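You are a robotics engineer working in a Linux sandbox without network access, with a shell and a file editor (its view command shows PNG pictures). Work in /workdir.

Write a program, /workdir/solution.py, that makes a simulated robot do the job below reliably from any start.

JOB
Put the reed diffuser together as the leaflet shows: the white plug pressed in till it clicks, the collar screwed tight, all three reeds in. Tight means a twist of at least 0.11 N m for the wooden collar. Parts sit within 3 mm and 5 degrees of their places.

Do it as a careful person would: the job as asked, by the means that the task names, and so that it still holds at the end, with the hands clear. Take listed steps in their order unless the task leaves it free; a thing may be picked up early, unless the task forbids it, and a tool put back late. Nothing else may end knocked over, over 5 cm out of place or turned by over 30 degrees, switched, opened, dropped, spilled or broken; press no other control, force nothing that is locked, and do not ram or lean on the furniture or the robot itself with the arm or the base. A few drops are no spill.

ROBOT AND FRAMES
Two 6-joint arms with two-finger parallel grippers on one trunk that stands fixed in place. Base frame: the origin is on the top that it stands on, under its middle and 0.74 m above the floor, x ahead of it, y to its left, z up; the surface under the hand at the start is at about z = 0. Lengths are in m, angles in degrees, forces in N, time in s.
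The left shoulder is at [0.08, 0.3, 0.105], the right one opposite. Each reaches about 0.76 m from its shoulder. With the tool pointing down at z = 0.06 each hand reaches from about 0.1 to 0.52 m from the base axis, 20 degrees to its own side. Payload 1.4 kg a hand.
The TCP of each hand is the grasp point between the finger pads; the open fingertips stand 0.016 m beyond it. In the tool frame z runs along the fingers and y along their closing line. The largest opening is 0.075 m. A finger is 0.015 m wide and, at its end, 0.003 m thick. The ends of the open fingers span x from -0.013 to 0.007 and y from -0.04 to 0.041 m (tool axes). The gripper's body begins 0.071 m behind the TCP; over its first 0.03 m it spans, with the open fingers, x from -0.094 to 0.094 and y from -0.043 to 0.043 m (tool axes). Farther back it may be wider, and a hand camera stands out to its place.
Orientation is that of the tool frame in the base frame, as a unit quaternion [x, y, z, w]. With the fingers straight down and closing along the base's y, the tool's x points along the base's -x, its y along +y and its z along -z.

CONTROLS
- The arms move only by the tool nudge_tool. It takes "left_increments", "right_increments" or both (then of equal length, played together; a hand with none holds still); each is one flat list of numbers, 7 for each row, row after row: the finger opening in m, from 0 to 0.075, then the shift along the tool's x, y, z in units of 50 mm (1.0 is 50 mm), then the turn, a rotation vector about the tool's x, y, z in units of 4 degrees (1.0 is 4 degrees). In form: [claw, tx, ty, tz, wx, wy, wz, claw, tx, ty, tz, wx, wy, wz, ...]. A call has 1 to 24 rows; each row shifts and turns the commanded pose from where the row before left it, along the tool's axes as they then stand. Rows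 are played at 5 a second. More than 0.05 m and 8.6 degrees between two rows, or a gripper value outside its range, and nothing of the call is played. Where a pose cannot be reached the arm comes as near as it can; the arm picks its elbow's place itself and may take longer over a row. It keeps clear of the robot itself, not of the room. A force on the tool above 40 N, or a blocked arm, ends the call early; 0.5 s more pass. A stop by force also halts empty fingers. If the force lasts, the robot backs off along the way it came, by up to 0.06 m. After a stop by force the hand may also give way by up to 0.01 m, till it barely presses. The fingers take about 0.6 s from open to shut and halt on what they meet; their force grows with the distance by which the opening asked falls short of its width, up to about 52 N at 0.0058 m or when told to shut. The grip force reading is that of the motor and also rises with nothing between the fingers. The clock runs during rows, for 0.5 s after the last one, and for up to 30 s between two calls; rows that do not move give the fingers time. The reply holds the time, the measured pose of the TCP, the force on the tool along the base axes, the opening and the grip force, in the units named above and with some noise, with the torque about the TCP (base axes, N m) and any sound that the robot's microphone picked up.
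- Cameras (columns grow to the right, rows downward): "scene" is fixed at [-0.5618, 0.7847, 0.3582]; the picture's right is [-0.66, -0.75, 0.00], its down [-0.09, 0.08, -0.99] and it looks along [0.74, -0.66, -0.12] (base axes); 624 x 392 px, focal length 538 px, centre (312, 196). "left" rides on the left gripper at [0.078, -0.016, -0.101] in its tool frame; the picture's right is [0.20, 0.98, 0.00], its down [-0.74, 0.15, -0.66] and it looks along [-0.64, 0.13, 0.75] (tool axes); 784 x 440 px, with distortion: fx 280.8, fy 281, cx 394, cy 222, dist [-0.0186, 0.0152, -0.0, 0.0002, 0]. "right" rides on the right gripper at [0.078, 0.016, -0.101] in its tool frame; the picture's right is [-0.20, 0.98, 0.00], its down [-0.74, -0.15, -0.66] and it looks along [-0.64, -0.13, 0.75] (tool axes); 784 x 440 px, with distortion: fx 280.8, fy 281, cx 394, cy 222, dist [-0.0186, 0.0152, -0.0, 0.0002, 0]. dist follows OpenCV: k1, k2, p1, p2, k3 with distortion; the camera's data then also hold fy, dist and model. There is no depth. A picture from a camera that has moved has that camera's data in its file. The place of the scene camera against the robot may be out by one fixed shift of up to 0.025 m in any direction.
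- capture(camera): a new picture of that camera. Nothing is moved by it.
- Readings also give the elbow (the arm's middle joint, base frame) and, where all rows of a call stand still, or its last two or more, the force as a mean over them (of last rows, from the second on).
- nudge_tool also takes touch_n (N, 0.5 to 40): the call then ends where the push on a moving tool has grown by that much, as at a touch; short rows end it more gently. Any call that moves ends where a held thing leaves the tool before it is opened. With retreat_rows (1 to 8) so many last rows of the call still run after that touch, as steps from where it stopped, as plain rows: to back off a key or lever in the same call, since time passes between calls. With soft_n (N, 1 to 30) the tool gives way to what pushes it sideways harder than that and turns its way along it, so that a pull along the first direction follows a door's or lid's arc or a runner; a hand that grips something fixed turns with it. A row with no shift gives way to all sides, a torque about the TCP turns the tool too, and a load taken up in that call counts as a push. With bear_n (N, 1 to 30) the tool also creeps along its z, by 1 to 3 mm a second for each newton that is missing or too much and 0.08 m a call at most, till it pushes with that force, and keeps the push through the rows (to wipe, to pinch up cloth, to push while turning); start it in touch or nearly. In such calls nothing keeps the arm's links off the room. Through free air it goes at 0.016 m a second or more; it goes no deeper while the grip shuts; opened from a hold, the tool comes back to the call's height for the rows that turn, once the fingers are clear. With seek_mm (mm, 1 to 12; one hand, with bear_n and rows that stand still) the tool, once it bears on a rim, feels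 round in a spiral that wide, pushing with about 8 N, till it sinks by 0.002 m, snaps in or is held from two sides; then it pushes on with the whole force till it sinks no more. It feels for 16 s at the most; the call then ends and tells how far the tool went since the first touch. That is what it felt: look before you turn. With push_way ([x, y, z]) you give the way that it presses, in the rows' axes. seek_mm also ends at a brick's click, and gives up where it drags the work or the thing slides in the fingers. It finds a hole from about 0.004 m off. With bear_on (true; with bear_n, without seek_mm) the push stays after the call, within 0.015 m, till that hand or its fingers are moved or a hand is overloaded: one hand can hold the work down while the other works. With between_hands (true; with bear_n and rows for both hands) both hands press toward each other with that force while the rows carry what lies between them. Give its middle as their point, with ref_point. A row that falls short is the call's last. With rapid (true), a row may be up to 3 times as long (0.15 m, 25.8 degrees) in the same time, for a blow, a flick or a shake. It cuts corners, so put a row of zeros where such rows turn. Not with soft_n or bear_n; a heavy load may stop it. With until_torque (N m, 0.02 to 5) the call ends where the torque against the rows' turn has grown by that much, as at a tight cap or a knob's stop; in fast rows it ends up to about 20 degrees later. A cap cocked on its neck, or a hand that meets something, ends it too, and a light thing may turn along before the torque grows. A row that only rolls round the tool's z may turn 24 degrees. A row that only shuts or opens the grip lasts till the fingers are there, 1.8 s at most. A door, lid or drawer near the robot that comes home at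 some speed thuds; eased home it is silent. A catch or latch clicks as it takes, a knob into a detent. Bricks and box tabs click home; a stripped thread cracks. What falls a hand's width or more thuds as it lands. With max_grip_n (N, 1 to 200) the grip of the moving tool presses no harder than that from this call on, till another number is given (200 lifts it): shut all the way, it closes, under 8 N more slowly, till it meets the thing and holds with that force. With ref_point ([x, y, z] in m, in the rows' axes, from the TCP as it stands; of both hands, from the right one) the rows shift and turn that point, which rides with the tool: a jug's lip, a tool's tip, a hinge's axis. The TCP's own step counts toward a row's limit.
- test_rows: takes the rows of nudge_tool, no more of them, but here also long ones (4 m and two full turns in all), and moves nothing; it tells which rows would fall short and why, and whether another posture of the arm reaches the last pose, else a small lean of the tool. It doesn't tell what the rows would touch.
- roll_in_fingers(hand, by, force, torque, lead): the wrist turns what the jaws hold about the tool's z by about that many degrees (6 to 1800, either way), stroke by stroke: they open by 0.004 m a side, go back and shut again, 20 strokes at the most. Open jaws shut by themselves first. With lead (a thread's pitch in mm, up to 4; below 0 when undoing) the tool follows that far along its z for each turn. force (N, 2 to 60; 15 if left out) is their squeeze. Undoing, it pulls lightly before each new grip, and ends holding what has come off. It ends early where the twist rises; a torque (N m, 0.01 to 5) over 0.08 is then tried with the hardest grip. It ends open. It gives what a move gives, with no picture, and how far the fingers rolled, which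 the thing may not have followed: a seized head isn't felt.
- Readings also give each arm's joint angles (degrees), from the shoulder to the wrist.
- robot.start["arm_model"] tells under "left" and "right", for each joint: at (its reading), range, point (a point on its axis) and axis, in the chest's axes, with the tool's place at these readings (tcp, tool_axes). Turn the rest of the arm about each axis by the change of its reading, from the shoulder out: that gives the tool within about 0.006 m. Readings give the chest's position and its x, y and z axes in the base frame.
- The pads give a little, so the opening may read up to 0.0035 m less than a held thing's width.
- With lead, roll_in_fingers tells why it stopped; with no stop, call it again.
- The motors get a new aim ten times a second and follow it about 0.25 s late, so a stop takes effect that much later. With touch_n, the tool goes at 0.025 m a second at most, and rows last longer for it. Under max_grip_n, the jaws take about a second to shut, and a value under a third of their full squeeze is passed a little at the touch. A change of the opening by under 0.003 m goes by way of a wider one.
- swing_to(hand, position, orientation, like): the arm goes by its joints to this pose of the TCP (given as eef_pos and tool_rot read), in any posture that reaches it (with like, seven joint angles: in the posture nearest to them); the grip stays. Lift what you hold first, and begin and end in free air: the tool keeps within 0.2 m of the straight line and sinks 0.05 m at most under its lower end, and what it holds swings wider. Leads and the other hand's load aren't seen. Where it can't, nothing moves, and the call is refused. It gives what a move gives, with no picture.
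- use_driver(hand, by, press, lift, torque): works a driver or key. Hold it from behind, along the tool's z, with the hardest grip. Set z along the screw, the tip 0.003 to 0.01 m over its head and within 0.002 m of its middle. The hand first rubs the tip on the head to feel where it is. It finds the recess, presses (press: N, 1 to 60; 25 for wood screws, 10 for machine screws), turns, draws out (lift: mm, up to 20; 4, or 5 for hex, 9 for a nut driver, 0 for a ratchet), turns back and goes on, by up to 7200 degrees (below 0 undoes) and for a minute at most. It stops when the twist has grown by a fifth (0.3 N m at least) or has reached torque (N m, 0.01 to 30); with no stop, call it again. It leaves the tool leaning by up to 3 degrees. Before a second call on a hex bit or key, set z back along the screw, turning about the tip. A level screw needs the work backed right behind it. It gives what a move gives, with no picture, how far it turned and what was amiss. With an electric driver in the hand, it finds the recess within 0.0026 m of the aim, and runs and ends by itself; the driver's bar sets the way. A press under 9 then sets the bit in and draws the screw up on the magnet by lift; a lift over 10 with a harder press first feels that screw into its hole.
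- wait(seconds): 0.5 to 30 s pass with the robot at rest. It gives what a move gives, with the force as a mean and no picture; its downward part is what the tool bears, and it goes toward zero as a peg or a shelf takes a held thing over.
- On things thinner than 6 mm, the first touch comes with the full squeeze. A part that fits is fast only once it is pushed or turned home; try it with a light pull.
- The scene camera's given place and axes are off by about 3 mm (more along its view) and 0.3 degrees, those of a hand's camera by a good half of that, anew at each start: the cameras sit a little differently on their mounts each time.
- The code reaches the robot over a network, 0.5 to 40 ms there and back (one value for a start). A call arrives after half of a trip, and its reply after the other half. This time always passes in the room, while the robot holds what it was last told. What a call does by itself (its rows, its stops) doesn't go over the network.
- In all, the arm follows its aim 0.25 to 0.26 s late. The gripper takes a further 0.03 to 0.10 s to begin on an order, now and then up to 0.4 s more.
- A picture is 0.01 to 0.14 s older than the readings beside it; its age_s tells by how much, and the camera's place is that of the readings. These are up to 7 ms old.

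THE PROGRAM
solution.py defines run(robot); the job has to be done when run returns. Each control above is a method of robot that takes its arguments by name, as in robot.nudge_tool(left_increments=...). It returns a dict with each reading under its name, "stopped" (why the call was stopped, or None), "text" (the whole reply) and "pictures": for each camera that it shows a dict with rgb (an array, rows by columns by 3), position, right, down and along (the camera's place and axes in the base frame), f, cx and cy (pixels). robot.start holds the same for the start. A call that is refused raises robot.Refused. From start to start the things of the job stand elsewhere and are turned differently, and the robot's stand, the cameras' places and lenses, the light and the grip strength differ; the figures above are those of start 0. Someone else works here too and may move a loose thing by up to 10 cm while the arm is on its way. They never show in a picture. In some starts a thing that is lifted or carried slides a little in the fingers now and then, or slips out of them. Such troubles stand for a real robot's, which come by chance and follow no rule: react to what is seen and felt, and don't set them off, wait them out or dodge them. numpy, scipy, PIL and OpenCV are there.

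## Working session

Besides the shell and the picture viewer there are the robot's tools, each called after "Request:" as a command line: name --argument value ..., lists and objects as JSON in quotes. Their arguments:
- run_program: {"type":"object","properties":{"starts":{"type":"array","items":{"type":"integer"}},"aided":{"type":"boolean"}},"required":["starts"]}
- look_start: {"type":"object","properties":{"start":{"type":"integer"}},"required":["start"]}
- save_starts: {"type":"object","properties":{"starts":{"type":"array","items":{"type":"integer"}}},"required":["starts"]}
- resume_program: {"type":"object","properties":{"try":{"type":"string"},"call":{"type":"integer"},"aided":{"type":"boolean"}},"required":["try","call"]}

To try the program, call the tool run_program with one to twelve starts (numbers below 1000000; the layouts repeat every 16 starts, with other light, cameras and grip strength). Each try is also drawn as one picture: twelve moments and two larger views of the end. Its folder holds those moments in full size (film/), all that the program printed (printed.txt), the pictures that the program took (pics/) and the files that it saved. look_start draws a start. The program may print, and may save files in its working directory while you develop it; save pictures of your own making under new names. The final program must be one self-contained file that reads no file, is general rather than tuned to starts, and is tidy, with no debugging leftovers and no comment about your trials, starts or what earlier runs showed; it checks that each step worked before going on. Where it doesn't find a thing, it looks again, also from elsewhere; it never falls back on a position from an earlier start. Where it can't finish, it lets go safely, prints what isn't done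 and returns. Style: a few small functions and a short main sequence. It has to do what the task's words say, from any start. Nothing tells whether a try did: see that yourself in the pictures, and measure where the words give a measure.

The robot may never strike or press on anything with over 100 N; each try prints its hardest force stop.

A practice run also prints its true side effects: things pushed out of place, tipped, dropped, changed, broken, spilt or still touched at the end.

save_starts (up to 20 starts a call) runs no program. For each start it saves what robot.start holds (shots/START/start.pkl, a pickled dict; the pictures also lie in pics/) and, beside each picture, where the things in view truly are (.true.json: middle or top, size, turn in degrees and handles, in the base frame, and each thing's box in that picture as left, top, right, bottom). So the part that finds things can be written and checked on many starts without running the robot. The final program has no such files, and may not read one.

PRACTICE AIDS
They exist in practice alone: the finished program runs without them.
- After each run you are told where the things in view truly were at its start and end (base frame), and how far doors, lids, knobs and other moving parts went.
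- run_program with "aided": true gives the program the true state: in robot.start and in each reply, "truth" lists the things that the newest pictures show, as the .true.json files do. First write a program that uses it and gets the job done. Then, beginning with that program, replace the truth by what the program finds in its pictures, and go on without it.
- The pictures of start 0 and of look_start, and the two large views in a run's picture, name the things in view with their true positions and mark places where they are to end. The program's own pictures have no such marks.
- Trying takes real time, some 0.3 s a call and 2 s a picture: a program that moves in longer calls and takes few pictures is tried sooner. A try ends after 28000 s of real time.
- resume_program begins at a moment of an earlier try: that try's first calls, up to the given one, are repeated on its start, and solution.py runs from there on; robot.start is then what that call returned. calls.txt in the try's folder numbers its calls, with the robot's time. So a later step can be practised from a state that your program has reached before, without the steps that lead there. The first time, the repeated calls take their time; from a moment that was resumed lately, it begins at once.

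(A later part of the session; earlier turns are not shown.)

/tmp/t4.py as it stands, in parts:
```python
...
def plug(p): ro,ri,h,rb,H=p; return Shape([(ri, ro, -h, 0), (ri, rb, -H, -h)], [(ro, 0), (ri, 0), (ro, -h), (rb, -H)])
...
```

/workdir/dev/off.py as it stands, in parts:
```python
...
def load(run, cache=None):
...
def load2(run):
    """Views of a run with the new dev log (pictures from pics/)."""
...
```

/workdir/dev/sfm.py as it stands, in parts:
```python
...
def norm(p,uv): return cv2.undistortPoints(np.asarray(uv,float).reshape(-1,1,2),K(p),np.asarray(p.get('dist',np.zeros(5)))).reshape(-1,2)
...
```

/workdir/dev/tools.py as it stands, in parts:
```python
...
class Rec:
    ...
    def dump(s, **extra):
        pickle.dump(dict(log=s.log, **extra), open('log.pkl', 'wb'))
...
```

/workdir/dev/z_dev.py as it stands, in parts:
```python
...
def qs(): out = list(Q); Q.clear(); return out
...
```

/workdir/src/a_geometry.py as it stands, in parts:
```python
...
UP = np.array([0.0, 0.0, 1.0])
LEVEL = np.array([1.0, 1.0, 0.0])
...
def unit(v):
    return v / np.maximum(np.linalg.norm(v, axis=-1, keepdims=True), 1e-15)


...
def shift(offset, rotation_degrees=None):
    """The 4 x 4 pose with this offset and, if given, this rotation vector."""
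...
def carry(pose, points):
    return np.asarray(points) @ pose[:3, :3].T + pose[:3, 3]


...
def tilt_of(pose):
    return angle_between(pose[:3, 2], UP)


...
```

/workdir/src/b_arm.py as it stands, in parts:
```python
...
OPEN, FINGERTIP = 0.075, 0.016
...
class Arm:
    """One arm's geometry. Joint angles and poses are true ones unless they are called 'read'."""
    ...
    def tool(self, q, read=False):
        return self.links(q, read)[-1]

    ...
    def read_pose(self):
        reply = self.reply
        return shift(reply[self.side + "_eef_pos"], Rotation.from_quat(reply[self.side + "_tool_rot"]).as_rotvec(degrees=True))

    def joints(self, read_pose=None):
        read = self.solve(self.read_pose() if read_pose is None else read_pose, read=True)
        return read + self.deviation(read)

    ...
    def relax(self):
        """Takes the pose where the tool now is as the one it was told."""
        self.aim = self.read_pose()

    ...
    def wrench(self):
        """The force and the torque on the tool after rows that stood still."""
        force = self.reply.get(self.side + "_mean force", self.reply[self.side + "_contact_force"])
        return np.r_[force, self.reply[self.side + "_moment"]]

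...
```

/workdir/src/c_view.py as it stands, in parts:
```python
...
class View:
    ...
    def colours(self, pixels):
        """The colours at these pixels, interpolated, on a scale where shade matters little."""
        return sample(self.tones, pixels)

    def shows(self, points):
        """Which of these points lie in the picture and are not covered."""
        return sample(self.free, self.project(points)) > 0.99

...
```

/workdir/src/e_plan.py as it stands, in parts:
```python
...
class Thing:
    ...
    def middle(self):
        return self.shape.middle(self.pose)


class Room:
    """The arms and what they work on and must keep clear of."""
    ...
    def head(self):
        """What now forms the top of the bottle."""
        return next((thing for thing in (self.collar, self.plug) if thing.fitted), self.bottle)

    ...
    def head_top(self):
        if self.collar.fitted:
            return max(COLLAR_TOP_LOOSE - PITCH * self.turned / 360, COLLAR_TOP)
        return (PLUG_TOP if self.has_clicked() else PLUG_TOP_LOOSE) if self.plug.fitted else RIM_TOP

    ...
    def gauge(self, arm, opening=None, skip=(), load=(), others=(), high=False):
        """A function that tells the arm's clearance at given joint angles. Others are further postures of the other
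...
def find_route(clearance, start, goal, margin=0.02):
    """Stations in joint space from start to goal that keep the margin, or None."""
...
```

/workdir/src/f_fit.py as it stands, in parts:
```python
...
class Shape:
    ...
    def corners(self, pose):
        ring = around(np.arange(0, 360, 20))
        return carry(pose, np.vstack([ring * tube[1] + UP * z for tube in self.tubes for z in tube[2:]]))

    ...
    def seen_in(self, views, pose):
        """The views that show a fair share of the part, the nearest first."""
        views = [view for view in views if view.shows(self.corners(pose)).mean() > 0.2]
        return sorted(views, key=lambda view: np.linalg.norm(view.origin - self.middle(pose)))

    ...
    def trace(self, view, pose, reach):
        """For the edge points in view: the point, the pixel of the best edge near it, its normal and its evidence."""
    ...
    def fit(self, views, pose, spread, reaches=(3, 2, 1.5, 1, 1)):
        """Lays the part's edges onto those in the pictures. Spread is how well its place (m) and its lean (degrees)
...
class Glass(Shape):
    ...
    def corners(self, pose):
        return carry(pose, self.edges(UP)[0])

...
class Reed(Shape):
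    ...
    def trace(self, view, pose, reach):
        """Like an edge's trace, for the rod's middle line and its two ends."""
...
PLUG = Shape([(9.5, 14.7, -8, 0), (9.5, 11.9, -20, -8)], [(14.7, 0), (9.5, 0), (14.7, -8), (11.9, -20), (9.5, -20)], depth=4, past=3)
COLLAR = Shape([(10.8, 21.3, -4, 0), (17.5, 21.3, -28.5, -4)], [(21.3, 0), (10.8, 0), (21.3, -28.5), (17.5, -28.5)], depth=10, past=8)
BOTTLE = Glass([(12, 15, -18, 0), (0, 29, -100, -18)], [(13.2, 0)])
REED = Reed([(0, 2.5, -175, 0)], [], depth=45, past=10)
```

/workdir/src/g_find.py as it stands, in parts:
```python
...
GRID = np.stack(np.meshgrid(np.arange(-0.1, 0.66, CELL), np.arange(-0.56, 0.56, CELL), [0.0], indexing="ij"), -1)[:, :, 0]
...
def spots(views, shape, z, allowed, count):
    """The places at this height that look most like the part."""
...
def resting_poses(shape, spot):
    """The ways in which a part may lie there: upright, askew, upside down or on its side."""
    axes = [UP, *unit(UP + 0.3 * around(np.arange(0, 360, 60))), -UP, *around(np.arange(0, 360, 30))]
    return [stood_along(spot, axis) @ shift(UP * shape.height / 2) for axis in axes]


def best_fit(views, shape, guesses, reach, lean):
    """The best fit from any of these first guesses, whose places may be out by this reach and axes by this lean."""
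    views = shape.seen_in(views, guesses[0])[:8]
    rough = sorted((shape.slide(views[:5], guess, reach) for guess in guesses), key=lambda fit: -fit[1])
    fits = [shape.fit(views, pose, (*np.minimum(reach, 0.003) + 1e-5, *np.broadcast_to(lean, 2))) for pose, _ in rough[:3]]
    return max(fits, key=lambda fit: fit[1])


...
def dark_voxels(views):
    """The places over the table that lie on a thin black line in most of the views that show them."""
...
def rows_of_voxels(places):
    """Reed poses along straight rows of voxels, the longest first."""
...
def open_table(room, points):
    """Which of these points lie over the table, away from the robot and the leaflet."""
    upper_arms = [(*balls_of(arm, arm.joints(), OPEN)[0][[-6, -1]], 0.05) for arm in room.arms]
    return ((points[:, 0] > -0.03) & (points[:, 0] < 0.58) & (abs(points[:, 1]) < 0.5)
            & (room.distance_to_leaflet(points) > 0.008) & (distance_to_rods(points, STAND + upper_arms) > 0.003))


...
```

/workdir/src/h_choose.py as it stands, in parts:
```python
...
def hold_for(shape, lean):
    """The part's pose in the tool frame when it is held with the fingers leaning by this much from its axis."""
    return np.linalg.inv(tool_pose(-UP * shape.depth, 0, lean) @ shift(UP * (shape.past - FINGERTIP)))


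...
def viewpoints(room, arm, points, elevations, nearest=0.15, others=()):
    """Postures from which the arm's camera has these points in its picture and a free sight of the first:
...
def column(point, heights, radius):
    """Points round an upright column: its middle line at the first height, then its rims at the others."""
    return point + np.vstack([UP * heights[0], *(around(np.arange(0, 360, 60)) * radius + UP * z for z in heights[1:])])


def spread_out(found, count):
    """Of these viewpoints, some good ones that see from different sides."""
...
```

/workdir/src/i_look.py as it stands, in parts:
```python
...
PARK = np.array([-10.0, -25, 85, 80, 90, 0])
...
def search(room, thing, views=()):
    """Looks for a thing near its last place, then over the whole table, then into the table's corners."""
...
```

```bash
cd /workdir && cat > /tmp/f6.py <<'E'
exec(open('/workdir/dev/off.py').read())
out={}
for run in sorted(glob.glob('/workdir/runs/023_*')):
    log = pickle.load(open(run+'/log.pkl', 'rb'))['log']
    class R: start = log[0][2]
    for side in('left','right'):
        a=Arm(R,side); k_=None; since=99
        for i,(n,k,r) in enumerate(log):
            if side+'_eef_pos' not in r: continue
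            P0=a.read_pose(); a.reply=r; P1=a.read_pose()
            if n=='nudge_tool' and side+'_increments' in k:
                rows=np.reshape(k[side+'_increments'],(-1,7))
                if abs(rows[-1,1:]).max()>0: since=0; way=P1[:3,:3]@rows[-1,1:4]*50; kind='small' if np.linalg.norm(way)<3 else 'big'
                elif abs(rows[:,1:]).max()>0 or 'bear_n' in k or 'max_grip_n' in k: since=99
                elif since==0: out.setdefault((kind,'still'),[]).append(((P1-P0)[:3,3]*1000,way)); since=99
            elif since<3:
                since+=1; out.setdefault((kind,n,since),[]).append(((P1-P0)[:3,3]*1000,way))
for k,v in sorted(out.items(),key=str):
    D=np.array([x[0] for x in v]); W=unit(np.array([x[1] for x in v]))
    print(k,len(v),np.percentile(np.linalg.norm(D,axis=1),[50,90,99]).round(2),'along',np.percentile((D*W).sum(1),[10,50,90]).round(2))
E
OMP_NUM_THREADS=1 python /tmp/f6.py; python - <<'E'
import pickle,numpy as np
log=pickle.load(open('/workdir/runs/023_start22/log.pkl','rb'))['log']
for i in range(484,530):
    n,k,r=log[i]
    if 'right_eef_pos' in r:
        rows=np.reshape(k.get('right_increments',[0]*7),(-1,7))
        print(i,n[:4],'R' if 'right_increments' in k else ' ',(rows[:,1:4].sum(0)*50).round(1),(rows[:,4:].sum(0)*4).round(2),np.round(np.array(r['right_eef_pos'])*1000,1),r['right_joint angles'])
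E
```

```text
('big', 'nudge_tool', 1) 400 [0.32 0.79 1.35] along [-0.1   0.13  0.52]
('big', 'nudge_tool', 2) 104 [0.1  0.2  0.44] along [-0.01  0.01  0.1 ]
('big', 'nudge_tool', 3) 439 [0.1  0.14 0.67] along [-0.04  0.    0.09]
('big', 'still') 127 [ 3.88  8.13 10.43] along [-7.   -1.54  0.47]
('big', 'wait', 1) 1180 [0.22 0.76 1.32] along [-0.11  0.08  0.49]
('big', 'wait', 2) 442 [0.   0.1  0.17] along [-0.03  0.    0.08]
('big', 'wait', 3) 90 [0.   0.1  0.21] along [-0.03  0.    0.02]
('small', 'nudge_tool', 1) 137 [0.1  0.22 0.64] along [-0.02  0.    0.1 ]
('small', 'nudge_tool', 3) 142 [0.1  0.22 1.  ] along [-0.06  0.04  0.15]
('small', 'still') 6 [0.81 1.22 1.47] along [-0.51  0.56  0.81]
('small', 'wait', 1) 287 [0.   0.2  0.76] along [-0.03  0.    0.09]
('small', 'wait', 2) 147 [0.   0.1  0.14] along [0.   0.   0.09]
484 nudg R [-0.5  0.1  0.3] [-0.   -0.02  0.  ] [399.8  87.5 242.9] [48.9, 27.0, 0.0, 53.5, 53.1, 92.1, 5.8]
485 nudg   [0 0 0] [0 0 0] [400.1  87.5 243.3] [48.9, 27.0, 0.0, 53.4, 53.1, 92.1, 5.8]
486 wait   [0 0 0] [0 0 0] [400.1  87.5 243.3] [48.9, 27.0, 0.0, 53.4, 53.1, 92.1, 5.8]
488 nudg   [0 0 0] [0 0 0] [400.1  87.6 243.3] [48.9, 27.0, 0.0, 53.4, 53.1, 92.1, 5.8]
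489 wait   [0 0 0] [0 0 0] [400.1  87.6 243.3] [48.9, 27.0, 0.0, 53.4, 53.1, 92.1, 5.8]
491 wait   [0 0 0] [0 0 0] [400.1  87.6 243.3] [48.9, 27.0, 0.0, 53.4, 53.1, 92.1, 5.8]
493 nudg R [ 3.4  1.  -2.5] [ 0.1   0.28 -0.1 ] [397.4  85.7 239.8] [49.0, 26.2, 0.0, 55.2, 52.6, 92.2, 5.8]
494 nudg R [-2.2 -0.4  0.3] [-0.   -0.03  0.  ] [398.5  86.6 243.7] [49.0, 26.6, 0.0, 53.9, 53.1, 92.1, 5.8]
495 nudg R [ 0.8 -0.4  1.7] [-0.   -0.02  0.  ] [398.4  86.5 242.5] [49.0, 26.6, 0.0, 54.1, 53.0, 92.1, 5.8]
496 nudg R [ 0.  -0.4  1.1] [-0.   -0.02  0.  ] [399.2  86.1 240.5] [48.9, 26.7, 0.0, 54.2, 53.0, 92.1, 5.8]
497 nudg   [0 0 0] [0 0 0] [399.2  86.1 240.5] [48.9, 26.7, 0.0, 54.2, 53.0, 92.1, 5.8]
498 wait   [0 0 0] [0 0 0] [399.2  86.1 240.5] [48.9, 26.7, 0.0, 54.2, 53.0, 92.1, 5.8]
500 nudg   [0 0 0] [0 0 0] [399.3  86.1 240.5] [48.9, 26.8, 0.0, 54.1, 53.0, 92.1, 5.8]
501 wait   [0 0 0] [0 0 0] [399.3  86.1 240.5] [48.9, 26.8, 0.0, 54.1, 53.0, 92.1, 5.8]
503 wait   [0 0 0] [0 0 0] [399.3  86.1 240.5] [48.9, 26.8, 0.0, 54.1, 53.0, 92.1, 5.8]
505 nudg R [ 1.2  0.8 -3. ] [-0.02 -0.01  0.02] [397.   85.1 240.1] [49.0, 26.2, 0.0, 55.0, 52.9, 92.1, 5.8]
506 nudg R [-2.6 -0.6  1. ] [-0.   -0.03  0.  ] [399.9  86.3 244. ] [48.9, 26.9, 0.0, 53.3, 53.4, 92.1, 5.8]
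507 nudg R [1.3 0.2 1.6] [ 0.   -0.02 -0.  ] [399.6  86.3 240.4] [48.9, 26.8, 0.0, 54.1, 53.0, 92.1, 5.8]
508 nudg R [-0.9  0.1 -0.4] [-0.   -0.02  0.  ] [400.4  87.2 243. ] [48.8, 27.1, 0.0, 53.1, 53.3, 92.1, 5.8]
509 nudg   [0 0 0] [0 0 0] [400.4  87.2 243.3] [48.8, 27.1, 0.0, 53.2, 53.3, 92.1, 5.8]
510 wait   [0 0 0] [0 0 0] [400.4  87.2 243.3] [48.8, 27.1, 0.0, 53.1, 53.3, 92.1, 5.8]
512 nudg   [0 0 0] [0 0 0] [400.5  87.2 243.3] [48.8, 27.1, 0.0, 53.1, 53.3, 92.1, 5.8]
513 wait   [0 0 0] [0 0 0] [400.4  87.3 243.3] [48.8, 27.1, 0.0, 53.1, 53.3, 92.1, 5.8]
515 wait   [0 0 0] [0 0 0] [400.4  87.3 243.3] [48.8, 27.1, 0.0, 53.1, 53.3, 92.1, 5.8]
517 nudg R [ 2.3  0.5 -2.1] [ 0.02  0.12 -0.02] [397.4  85.2 240.5] [49.0, 26.3, 0.0, 54.8, 52.9, 92.1, 5.8]
518 nudg R [-1.9 -0.3  1. ] [-0.   -0.03  0.  ] [399.   86.2 243. ] [48.9, 26.6, 0.0, 53.9, 53.1, 92.1, 5.8]
519 nudg R [ 0.6 -0.1  1.4] [-0.   -0.02  0.  ] [399.1  86.7 241.2] [48.9, 26.7, 0.0, 54.1, 53.0, 92.1, 5.8]
520 nudg R [-0.3 -0.2  0.2] [-0.   -0.02  0.  ] [399.8  87.2 241.5] [48.9, 26.9, 0.0, 53.8, 53.0, 92.1, 5.8]
521 nudg   [0 0 0] [0 0 0] [399.8  87.3 241.6] [48.9, 27.0, 0.0, 53.7, 53.0, 92.1, 5.8]
522 wait   [0 0 0] [0 0 0] [399.8  87.3 241.6] [48.9, 27.0, 0.0, 53.7, 53.0, 92.1, 5.8]
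524 nudg   [0 0 0] [0 0 0] [399.8  87.3 241.6] [48.9, 27.0, 0.0, 53.7, 53.0, 92.1, 5.8]
525 wait   [0 0 0] [0 0 0] [399.8  87.3 241.7] [48.9, 27.0, 0.0, 53.7, 53.0, 92.1, 5.8]
527 wait   [0 0 0] [0 0 0] [399.8  87.3 241.7] [48.9, 27.0, 0.0, 53.7, 53.0, 92.1, 5.8]
529 nudg R [ 2.3  0.8 -1.8] [-0.07  0.25  0.1 ] [397.5  85.5 239.1] [49.0, 26.2, 0.0, 55.2, 52.6, 92.1, 5.8]
```

```bash
cd /workdir && cat > /tmp/f7.py <<'E'
exec(open('/workdir/dev/off.py').read())
A=[];B=[]
for run in sorted(glob.glob('/workdir/runs/023_*')):
    log = pickle.load(open(run+'/log.pkl', 'rb'))['log']
    class R: start = log[0][2]
    for side in('left','right'):
        a=Arm(R,side); last=-9
        for i,(n,k,r) in enumerate(log):
            if side+'_eef_pos' not in r: continue
            P0=a.read_pose(); a.reply=r; P1=a.read_pose()
            if n=='nudge_tool' and side+'_increments' in k and .002<r[side+'_gripper_width']<.006:
                rows=np.reshape(k[side+'_increments'],(-1,7))
                if len(rows) in(8,9) and abs(rows[-3:,1:]).max()==0 and abs(rows[0,1:]).max()>0 and a.wrench()[2]<5:
                    T=P0
                    for row in rows: T=T@shift(row[1:4]*.05,row[4:]*4)
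                    tip=carry(np.linalg.inv(P0),P0[:3,3]-UP*.135)
                    (B if last==i-1 else A).append(np.r_[(carry(P1,tip)-carry(T,tip))*1000]); last=i
for X in(A,B):
    X=np.array(X); print(len(X),'lateral',np.sort(np.linalg.norm(X[:,:2],axis=1)).round(1)); print(' z',np.sort(X[:,2]).round(1))
E
OMP_NUM_THREADS=1 python /tmp/f7.py
```

```text
33 lateral [0.2 0.3 0.4 0.5 0.5 0.6 0.6 0.6 0.7 0.8 0.8 0.9 1.  1.  1.1 1.1 1.2 1.2 1.2 1.2 1.3 1.3 1.4 1.4 1.5 1.5 1.6 1.7 1.7 1.9 2.  2.3 3.9]
 z [-2.5 -2.4 -2.  -1.6 -1.4 -1.3 -1.2 -1.2 -1.1 -0.9 -0.8 -0.8 -0.7 -0.6 -0.6 -0.6 -0.5 -0.2 -0.2 -0.2 -0.   0.1  0.1  0.1  0.2  0.2  0.6  0.6  0.7  0.8  1.1  1.2  3.7]
31 lateral [0.  0.2 0.2 0.3 0.4 0.4 0.4 0.4 0.5 0.5 0.5 0.5 0.5 0.5 0.5 0.6 0.6 0.7 0.7 0.7 0.7 0.8 0.8 0.8 0.9 0.9 0.9 1.1 1.1 1.3 1.6]
 z [-0.8 -0.7 -0.6 -0.5 -0.5 -0.5 -0.4 -0.4 -0.4 -0.3 -0.1 -0.  -0.   0.   0.   0.   0.1  0.1  0.2  0.3  0.4  0.6  0.6  0.6  0.8  0.8  1.   1.   1.   1.8  1.9]
```

```bash
cd /workdir && cat >> dev/off.py <<'E'
import re
def room_at(run, call, loaded=None):
    """The room as of the last snapshot before this call, with the arms as they stood at it."""
    arms, V, d = loaded or load2(run); start, snaps = pickle.load(open(f'/workdir/runs/{run}/snaps.pkl', 'rb'))
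    state = ([s for s in snaps if s['call'] <= call] or snaps[:1])[-1]; room = Room(arms[0].robot); room.arms = arms
    for t, dd in zip(room.things, state['things']): t.__dict__.update(dd)
    for a, dd, h in zip(arms, state['arms'], state['held']):
        a.hold = dd['hold']; a.held = None if h is None else room.things[h]
        a.reply = next(l[2] for l in d['log'][call::-1] if a.side + '_gripper_width' in l[2]); a.relax()
    room.__dict__.update(state['room']); return room, V, d
def events(run, word): return [(int(m.group(1)), m.group(2)) for m in re.finditer(r'\[(\d+) \d+s\] +' + word + r'(.*)', open(f'/workdir/runs/{run}/trace.txt').read())]
def views_before(V, d, call, n):
    caps = [c for c in d['caps'] if c <= call]
    return [V[c] for c in caps[-(18 if n == 20 and call < 65 else n):]]
def true_reeds(views):
    out = []
    for v in views[::-1]:
        for t in v.reeds:
            if not any(np.linalg.norm(np.subtract(t['centre'], u['centre'])) < .004 for u in out): out.append(t)
    return out
RUNS = sorted((r.split('/')[-1] for r in glob.glob('/workdir/runs/0*') if int(r.split('/')[-1][:3]) >= 22), key=lambda r: (r[:3], int(r.split('start')[1])))
E
cat > /tmp/r1.py <<'E'
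exec(open('/workdir/dev/off.py').read())
for run in RUNS[int(sys.argv[1])::2]:
    L=load2(run)
    for call,rest in events(run,'locate reed'):
        n=int(rest.split()[0])
        if n>30 or (call<65 and run[:3]=='022' and int(run.split('start')[1]) not in (1,7,8)): continue
        room,V,d=room_at(run,call,L); views=views_before(V,d,call,n); T=true_reeds(views)
        places=dark_voxels(views); places=places[open_table(room,places)]
        places = places[np.linalg.norm((places - room.bottle.middle()) * LEVEL, axis=1) > 0.025]
        out=[]
        for g in rows_of_voxels(places):
            if tilt_of(g)<10: g=g@shift(UP*(.184-g[2,3]))
            pose,q=best_fit(views,REED,[g],(.005,.005,0 if tilt_of(g)<10 else .005),5)
            e=min(np.linalg.norm(REED.middle(pose)-t['centre']) for t in T)
            if q<.45: continue
            tones=[];qs=[]
            for v in REED.seen_in(views,pose)[:8]:
                p,px,nn,st=REED.trace(v,pose,3)
                if len(p): tones.append(np.percentile(v.colours(px).max(-1),75)); qs.append(np.clip(st/.06,0,1).mean())
            out.append(f"{'T' if e<.008 else 'F'} q{q:.2f} t{tilt_of(pose):.0f} low{REED.corners(pose)[:,2].min()*1000:.0f} tone{np.median(tones):.2f}/{np.max(tones):.2f} v{np.min(qs):.2f}".replace('0.','.'))
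        print(run[2:3],run[9:],call,' | '.join(out),flush=True)
E
(OMP_NUM_THREADS=1 python /tmp/r1.py 0 > /tmp/o0 2>&1 & OMP_NUM_THREADS=1 python /tmp/r1.py 1 > /tmp/o1 2>&1; wait); cat /tmp/o0 /tmp/o1
```

```text
2 8 60 T q.87 t2 low9 tone.35/.44 v1.00 | T q.94 t2 low9 tone.36/.45 v1.00 | T q.96 t1 low9 tone.37/.47 v1.00 | F q.55 t60 low89 tone.48/.94 v.25 | T q.93 t2 low9 tone.36/.45 v1.00 | F q.59 t89 low2 tone.58/.78 v.20 | F q.49 t47 low-4 tone.37/.75 v.63
2 8 562 F q.64 t88 low4 tone.66/.76 v1.00 | F q.70 t89 low-0 tone.51/.86 v.18
2 8 618 F q.65 t64 low74 tone.49/.68 v.73 | T q.76 t2 low9 tone.40/.47 v1.00 | T q.81 t1 low9 tone.43/.46 v1.00 | F q.45 t67 low11 tone.38/.48 v1.00
2 8 733 T q.74 t1 low9 tone.40/.45 v.98 | T q.96 t2 low9 tone.43/.45 v1.00 | F q.98 t92 low4 tone.61/.61 v1.00
3 12 60 T q.81 t1 low9 tone.36/.40 v.98 | T q.73 t2 low9 tone.36/.39 v.78 | T q.85 t1 low9 tone.37/.38 v.98
3 14 60 T q.81 t1 low9 tone.37/.45 v.97 | T q.80 t1 low9 tone.36/.41 v1.00 | T q.76 t3 low9 tone.38/.48 v1.00
3 16 60 T q.79 t1 low9 tone.39/.47 v.99 | T q.78 t1 low9 tone.39/.49 v1.00 | T q.79 t1 low10 tone.38/.44 v.99 | F q.60 t60 low68 tone.42/.47 v.68
3 16 726 F q.74 t89 low4 tone.49/.57 v.84 | F q.48 t89 low14 tone.50/.57 v.84 | F q.53 t91 low3 tone.59/.86 v.53 | F q.49 t79 low55 tone.57/.66 v.45 | F q.49 t83 low142 tone.59/.61 v.28
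3 18 60 T q.75 t2 low9 tone.37/.41 v1.00 | T q.69 t1 low9 tone.39/.49 v1.00 | T q.70 t1 low9 tone.38/.46 v.94
3 20 60 T q.69 t1 low9 tone.37/.42 v.79 | T q.76 t2 low9 tone.36/.43 v1.00 | T q.75 t2 low9 tone.36/.39 v.98 | F q.47 t90 low0 tone.55/.78 v.17
3 22 60 T q.73 t2 low9 tone.37/.40 v1.00 | T q.71 t2 low9 tone.37/.39 v1.00 | T q.84 t1 low9 tone.36/.37 v.96 | F q.59 t93 low-2 tone.51/.54 v.59
3 22 890 F q.48 t76 low-1 tone.55/.84 v.08 | F q.82 t91 low1 tone.40/.80 v.72
3 22 946 
3 22 967 F q.50 t79 low102 tone.55/.69 v.33
3 22 1023 
3 22 1079 F q.62 t88 low-2 tone.50/.55 v.61
3 22 1100 
2 1 60 T q.81 t2 low9 tone.37/.42 v.98 | T q.72 t1 low9 tone.38/.42 v.97 | T q.77 t1 low9 tone.39/.41 v1.00 | F q.46 t37 low29 tone.51/.87 v.28 | F q.55 t52 low-4 tone.30/.87 v.11 | F q.68 t55 low-10 tone.42/.85 v.07 | F q.46 t74 low-27 tone.50/.86 v.05
2 7 60 T q.75 t2 low9 tone.38/.51 v1.00 | T q.75 t3 low9 tone.37/.46 v1.00 | T q.72 t2 low9 tone.37/.51 v.96 | F q.51 t91 low2 tone.63/.77 v.33 | T q.69 t3 low9 tone.37/.46 v1.00
3 13 60 T q.69 t1 low9 tone.42/.56 v1.00 | T q.65 t5 low10 tone.42/.50 v1.00 | T q.66 t2 low9 tone.42/.53 v1.00 | F q.49 t88 low-1 tone.70/.82 v.22 | F q.63 t60 low46 tone.49/.57 v.27 | F q.48 t89 low-6 tone.55/1.00 v.33
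3 13 413 T q.69 t3 low9 tone.41/.44 v1.00 | T q.49 t1 low9 tone.40/.44 v1.00 | T q.68 t0 low9 tone.41/.47 v1.00 | F q.63 t5 low9 tone.44/.86 v.03 | F q.72 t90 low2 tone.67/.76 v.92 | F q.50 t1 low9 tone.48/1.00 v.02
3 13 582 F q.65 t95 low-2 tone.61/.70 v.93 | T q.87 t3 low9 tone.39/.46 v1.00 | T q.90 t3 low9 tone.40/.42 v1.00 | F q.52 t89 low-0 tone.85/.85 v.50
3 15 60 T q.76 t1 low9 tone.40/.45 v1.00 | T q.78 t1 low9 tone.40/.41 v.86 | T q.80 t2 low9 tone.39/.40 v.92 | T q.67 t3 low9 tone.40/.44 v1.00 | T q.60 t2 low9 tone.40/.41 v.44
3 15 470 T q.59 t2 low9 tone.36/.38 v1.00 | T q.86 t3 low9 tone.36/.37 v.95 | T q.88 t1 low9 tone.36/.39 v1.00
3 17 60 T q.87 t2 low9 tone.45/.58 v1.00 | T q.91 t2 low9 tone.39/.49 v1.00 | T q.90 t2 low9 tone.40/.53 v.97
3 19 60 T q.88 t1 low9 tone.37/.40 v.78 | T q.86 t1 low9 tone.36/.37 v.94 | T q.72 t1 low9 tone.35/.38 v1.00
3 21 60 T q.76 t1 low10 tone.40/.45 v.89 | T q.74 t2 low9 tone.43/.47 v.99 | T q.69 t2 low9 tone.45/.53 v.99
3 23 60 T q.67 t2 low9 tone.35/.49 v1.00 | T q.85 t3 low9 tone.36/.51 v1.00 | T q.74 t3 low9 tone.37/.44 v1.00 | T q.66 t2 low9 tone.35/.49 v1.00
```

```bash
cd /workdir && cat > /tmp/r2.py <<'E'
exec(open('/workdir/dev/off.py').read())
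for run,call,snap in (('023_start12',455,453),('023_start14',466,450)):
    room,V,d=room_at(run,call); L,Rr=room.arms
    if Rr.held is None:
        Rr.held=min((r for r in room.reeds if not r.fitted),key=lambda r:np.linalg.norm(r.middle()-room.bottle.middle())); Rr.hold=hold_for(REED,40)
    print(run,'left',L.joints().round(),'right',Rr.joints().round(),Rr.pose()[:3,3])
    pts=column(room.head().pose[:3,3],(0.03,-0.02,0.08),.02)
    for rep in range(2):
        t0=time.time(); found=viewpoints(room,L,pts,(20,48)); print(len(found),round(time.time()-t0,1),sorted({round(np.degrees(np.arctan2(w[1],w[0]))/15)*15 for _,_,w in found}))
        for q in spread_out(found,2):
            for high,margin in((True,.02),(False,.012),(False,.006)):
                c=room.gauge(L,OPEN,high=high); t0=time.time(); r=find_route(c,PARK,q,margin); print('  ',q.round(),L.tool(q)[:3,3].round(2),round(c(q),3),high,r and len(r),round(time.time()-t0,1))
                if r: break
E
OMP_NUM_THREADS=1 python /tmp/r2.py
```

```text
023_start12 left [  9.  -8.  97.  78.  58. -87.] right [83. 34. 33. 74. 94.  7.] [0.1297 0.1808 0.2624]
2 3.3 [60, 75]
   [ -13.  -26.   92.   79.   55. -102.] [0.31 0.3  0.31] 0.042 True 1 0.0
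   [ -3. -28.  94.  86.  84. -72.] [0.26 0.34 0.27] 0.038 True 1 0.0
5 5.3 [60, 75, 90, 165]
   [142. -23.  87.  78. 124.  81.] [-0.1   0.1   0.31] 0.041 True None 0.9
   [142. -23.  87.  78. 124.  81.] [-0.1   0.1   0.31] 0.041 False None 0.8
   [142. -23.  87.  78. 124.  81.] [-0.1   0.1   0.31] 0.041 False None 1.1
   [  3. -20. 103.  75.  65. -83.] [0.31 0.26 0.22] 0.042 True 1 0.1
023_start14 left [-10. -25.  85.  80.  90.   0.] right [78.  3. 74. 64. 96.  9.] [0.1546 0.0715 0.2634]
32 5.6 [15, 30, 45, 60, 75, 90, 105, 120, 135, 150]
   [ 23. -15. 101.  66.  66. -57.] [0.3  0.16 0.21] 0.047 True 1 0.1
   [121. -28. 117.  70.  99.   4.] [-0.02  0.13  0.16] 0.034 True None 2.7
   [121. -28. 117.  70.  99.   4.] [-0.02  0.13  0.16] 0.034 False 4 2.0
20 5.7 [45, 60, 75, 90, 105, 120, 135, 165]
   [ 22.   6.  91.  82.  63. -46.] [0.29 0.15 0.16] 0.039 True 1 0.0
   [116. -47. 116.  75. 122.  61.] [0.03 0.14 0.22] 0.037 True None 2.3
   [116. -47. 116.  75. 122.  61.] [0.03 0.14 0.22] 0.037 False None 2.3
   [116. -47. 116.  75. 122.  61.] [0.03 0.14 0.22] 0.037 False 3 1.9
```

```bash
cd /workdir && cat > /tmp/r3.py <<'E'
exec(open('/workdir/dev/off.py').read())
for run in RUNS[int(sys.argv[1])::2]:
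    if run[:3]=='022' and int(run.split('start')[1])>7: continue
    L=load2(run); picks=events(run,'pick '); grips=events(run,'grip'); holds=events(run,'hold'); sights=events(run,'sight'); line=[]
    for k,(call,rest) in enumerate(picks):
        name,side,lean=rest.split(); nxt=picks[k+1][0] if k+1<len(picks) else 1e9
        g=[c for c,_ in grips if call<c<=nxt]; h=[r for c,r in holds if call<c<=nxt]
        if not g or not h or name=='reed': continue
        room,V,d=room_at(run,call,L); thing=getattr(room,name); sh=thing.shape
        vs=[V[c] for c,_ in sights if call<c<g[0]]; H=np.array(eval(re.search(r'H (\[.*?\])',h[-1]).group(1)))
        T=vs[0].truth[{'plug':'neck plug','collar':'wooden collar'}[name]]
        if np.linalg.norm(thing.middle()-T['centre'])>.015: continue
        res=[]
        for mode in range(3):
            P=thing.pose
            for n in range(len(vs)):
                P,q=best_fit(vs[n:n+1] if mode<2 else vs[:n+1],sh,[P],(.008,.008,.004 if mode else 0),.5)
            e=(np.linalg.inv(vs[-1].tool)@P)[:3,3]*1000-H; res.append(f'{e[0]:+.1f},{e[1]:+.1f},{e[2]:+.1f} q{q:.2f}')
        print(run[9:],name[0],side[0],lean,' | '.join(res),flush=True)
E
(OMP_NUM_THREADS=1 python /tmp/r3.py 0 > /tmp/o0 2>&1 & OMP_NUM_THREADS=1 python /tmp/r3.py 1 > /tmp/o1 2>&1; wait); cat /tmp/o0 /tmp/o1 | sort -k2,2 -k4,4n
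```

```text
0 c l 20 +0.3,-0.9,+1.1 q0.88 | +0.7,-0.9,+0.4 q0.95 | +0.1,-0.7,+1.2 q0.94
12 c l 20 +0.2,-0.8,+1.0 q0.74 | +1.1,-1.0,-0.6 q0.88 | +0.7,+0.3,+0.2 q0.80
14 c l 20 -0.9,-0.2,+0.6 q0.89 | -0.8,-0.2,+0.5 q0.89 | -0.2,-0.2,-0.1 q0.89
16 c l 20 -0.1,-0.6,+0.8 q0.95 | +0.0,-0.6,+0.6 q0.96 | +0.2,-0.7,+0.4 q0.93
18 c l 20 +0.5,-0.1,+2.1 q0.70 | +0.5,-0.1,+2.1 q0.71 | +0.6,-0.2,+2.1 q0.74
19 c l 20 +2.0,+1.1,+0.8 q0.89 | +1.9,+1.1,+1.0 q0.86 | +1.7,+0.3,+1.0 q0.81
21 c l 20 -0.3,-0.9,+0.5 q0.93 | -0.5,-0.9,+0.8 q0.94 | +0.0,-0.9,+0.2 q0.83
23 c r 20 -0.5,-0.7,+2.4 q0.83 | +0.6,-0.6,+1.0 q0.87 | +0.9,-0.5,+0.7 q0.90
3 c l 20 -0.5,+0.1,-0.1 q0.85 | +0.0,+0.0,-0.9 q0.86 | +0.6,-0.2,-1.5 q0.81
5 c l 20 +0.6,+0.7,+1.0 q0.88 | +0.9,+0.7,+0.6 q0.92 | +0.7,+0.6,+0.7 q0.85
7 c r 20 +0.4,-0.1,+1.8 q0.79 | +1.2,+0.1,+0.8 q0.84 | +1.6,+0.4,+0.5 q0.84
1 c l 30 +1.1,+0.2,+0.9 q0.92 | +1.1,+0.2,+0.8 q0.92 | +0.3,+0.2,+1.7 q0.88
13 c l 30 -0.4,+1.6,+1.0 q0.96 | +0.3,+1.5,-0.1 q0.96 | +0.5,+1.4,-0.3 q0.79
17 c l 30 -0.7,-0.3,-0.8 q0.89 | -0.6,-0.3,-0.9 q0.89 | +0.2,+0.2,-1.6 q0.82
22 c l 30 -0.9,+0.1,+0.3 q0.84 | -0.0,+0.0,-0.8 q0.86 | +0.8,-0.0,-1.4 q0.81
6 c l 30 -1.3,-1.1,-0.2 q0.83 | -1.1,-1.2,-0.6 q0.86 | -0.3,-1.3,-1.4 q0.74
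20 c r 40 -16.9,-0.5,+14.6 q0.56 | -3.0,-1.0,-2.3 q0.92 | -0.6,+0.8,-5.1 q0.75
4 c r 50 -2.2,-0.4,+10.2 q0.78 | +0.8,-0.7,-0.2 q0.89 | +2.2,-1.7,-2.0 q0.57
1 p l 20 -0.9,-0.6,+1.8 q0.66 | +0.4,-1.1,-0.1 q0.67 | -1.1,-0.6,+2.0 q0.79
13 p r 20 +0.5,+0.7,+0.4 q0.68 | -1.1,+0.6,+2.9 q0.70 | +0.4,+0.4,+0.7 q0.79
14 p l 20 -1.8,-0.6,+2.0 q0.76 | -0.7,-1.0,+0.1 q0.68 | -0.2,-1.2,-0.3 q0.77
15 p r 20 -1.1,+0.4,+2.1 q0.76 | -1.5,+0.3,+2.7 q0.75 | +0.6,+0.4,-0.1 q0.77
17 p l 20 -0.3,+0.4,+0.6 q0.59 | -0.5,+0.6,+0.8 q0.61 | +0.8,-0.3,-1.4 q0.71
18 p l 20 -0.4,+0.5,+1.7 q0.78 | -2.8,+1.1,+6.5 q0.66 | +0.2,+0.3,+0.8 q0.79
19 p l 20 +0.1,+0.8,+1.9 q0.70 | -1.1,+1.1,+4.1 q0.70 | -1.2,+1.2,+4.0 q0.80
2 p l 20 -1.4,+0.6,+0.8 q0.87 | -1.8,+0.7,+1.5 q0.84 | +0.4,+0.3,-1.5 q0.79
20 p l 20 -4.2,-3.4,+2.5 q0.68 | -3.1,-3.9,+1.4 q0.62 | -3.3,-4.1,+1.7 q0.72
6 p l 20 -0.2,-1.0,+1.2 q0.75 | -1.8,-0.4,+3.9 q0.66 | +0.5,-1.3,+0.3 q0.76
0 p l 30 -1.3,-0.2,+2.0 q0.83 | +0.2,-0.6,-0.1 q0.73 | -0.1,-0.6,+0.6 q0.81
12 p l 30 -1.1,+0.4,+1.1 q0.75 | +0.8,+0.2,-2.5 q0.79 | -0.2,+0.2,-1.2 q0.84
16 p l 30 -0.0,-0.4,-0.4 q0.76 | -0.5,-0.3,+0.3 q0.80 | -0.1,-0.7,+0.0 q0.79
21 p l 30 -2.1,-1.2,+2.5 q0.82 | -2.5,-1.0,+3.1 q0.80 | -0.9,-1.8,+0.7 q0.79
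23 p l 30 -1.1,+0.7,+1.9 q0.74 | -0.0,+0.5,+0.2 q0.73 | +0.5,+0.1,-0.5 q0.76
5 p l 30 +0.7,+0.5,+2.2 q0.79 | +3.9,-0.1,-2.0 q0.76 | +1.5,+0.5,+1.1 q0.70
7 p l 30 -2.6,-1.0,+2.8 q0.80 | -1.9,-1.1,+1.8 q0.84 | -0.7,-1.4,+0.1 q0.84
22 p l 40 -1.6,+1.9,+4.3 q0.80 | -0.1,+1.4,+1.9 q0.84 | +1.8,+1.0,-0.7 q0.78
```

```bash
cd /workdir && cat > /tmp/r4.py <<'E'
exec(open('/workdir/dev/off.py').read())
NAMES = {PLUG: 'neck plug', COLLAR: 'wooden collar', BOTTLE: 'diffuser bottle'}
res=[]
for run in RUNS[int(sys.argv[1])::2]:
    L=load2(run); seen=set()
    for call,rest in events(run,'locate '):
        name,n=rest.split()[:2]; n=int(n)
        if name=='reed' or n>24 or (call<65 and run[:3]=='022'): continue
        room,V,d=room_at(run,call,L)
        if call<65: room.plug.fitted=False
        head=room.head(); key=(name,head.name,n,sum(r.fitted for r in room.reeds))
        if key in seen: continue
        seen.add(key); views=views_before(V,d,call,n)
        shape=head.shape if name=='bottle' else getattr(room,name).shape; upright=name=='bottle'
        T=[v.truth[NAMES[shape]] for v in views if NAMES[shape] in v.truth][-1]
        z=shape.middle(shift(UP*room.head_top()))[2] if upright else shape.height*.75
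        if shape is PLUG and upright: z=.098
        allowed=open_table(room,GRID.reshape(-1,3)).reshape(GRID.shape[:2])
        for spot in spots(views,shape,z,allowed,4):
            if sum(v.shows(spot) for v in views)<3: continue
            standing = shift(spot - shape.middle(np.eye(4)))
            guesses, reach, lean = ([standing], 0.002, 0.1) if upright else (resting_poses(shape, spot), 0.007, 8)
            P,q=best_fit(views,shape,guesses,(.012,.012,reach),lean)
            per=[shape.fit([v],P,(.002,.002,.002,.1,.1))[1] for v in shape.seen_in(views,P)[:8]] or [0]
            res.append((NAMES[shape]+('^' if upright else ''),np.linalg.norm((shape.middle(P)-T['centre'])[:2])<.008,q,np.mean(per),np.median(per),np.min(per)))
pickle.dump(res,open(f'/tmp/res{sys.argv[1]}.pkl','wb'))
E
(OMP_NUM_THREADS=1 python /tmp/r4.py 0 > /tmp/o0 2>&1 & OMP_NUM_THREADS=1 python /tmp/r4.py 1 > /tmp/o1 2>&1; wait); cat /tmp/o0 /tmp/o1 | tail -5; python - <<'E'
import pickle,numpy as np
res=pickle.load(open('/tmp/res0.pkl','rb'))+pickle.load(open('/tmp/res1.pkl','rb'))
for k in sorted({r[0] for r in res}):
    for j,n in((2,'joint'),(3,'mean'),(4,'median')):
        T=sorted(r[j] for r in res if r[0]==k and r[1]); F=sorted(r[j] for r in res if r[0]==k and not r[1])
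        print(k,n,len(T),'T',np.round(T[:5],2),len(F),'F',np.round(F[-4:],2))
E
```

```text
diffuser bottle^ joint 15 T [0.35 0.46 0.52 0.57 0.59] 0 F []
diffuser bottle^ mean 15 T [0.65 0.67 0.68 0.69 0.71] 0 F []
diffuser bottle^ median 15 T [0.64 0.66 0.66 0.66 0.7 ] 0 F []
neck plug joint 15 T [0.57 0.67 0.75 0.76 0.77] 41 F [0.57 0.57 0.6  0.65]
neck plug mean 15 T [0.67 0.69 0.78 0.82 0.84] 41 F [0.61 0.62 0.64 0.65]
neck plug median 15 T [0.63 0.72 0.78 0.83 0.83] 41 F [0.61 0.62 0.66 0.66]
neck plug^ joint 6 T [0.58 0.62 0.7  0.74 0.8 ] 11 F [0.35 0.37 0.38 0.47]
neck plug^ mean 6 T [0.81 0.84 0.84 0.84 0.88] 11 F [0.39 0.39 0.43 0.46]
neck plug^ median 6 T [0.79 0.84 0.85 0.87 0.89] 11 F [0.41 0.42 0.44 0.47]
wooden collar joint 19 T [0.42 0.54 0.64 0.65 0.7 ] 40 F [0.49 0.51 0.52 0.59]
wooden collar mean 19 T [0.53 0.74 0.87 0.87 0.9 ] 40 F [0.52 0.54 0.6  0.69]
wooden collar median 19 T [0.51 0.88 0.89 0.91 0.91] 40 F [0.55 0.6  0.62 0.75]
wooden collar^ joint 47 T [0.31 0.34 0.39 0.39 0.44] 53 F [0.47 0.47 0.49 0.57]
wooden collar^ mean 47 T [0.34 0.56 0.57 0.64 0.65] 53 F [0.5  0.51 0.57 0.57]
wooden collar^ median 47 T [0.35 0.46 0.51 0.64 0.68] 53 F [0.52 0.52 0.53 0.55]
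```

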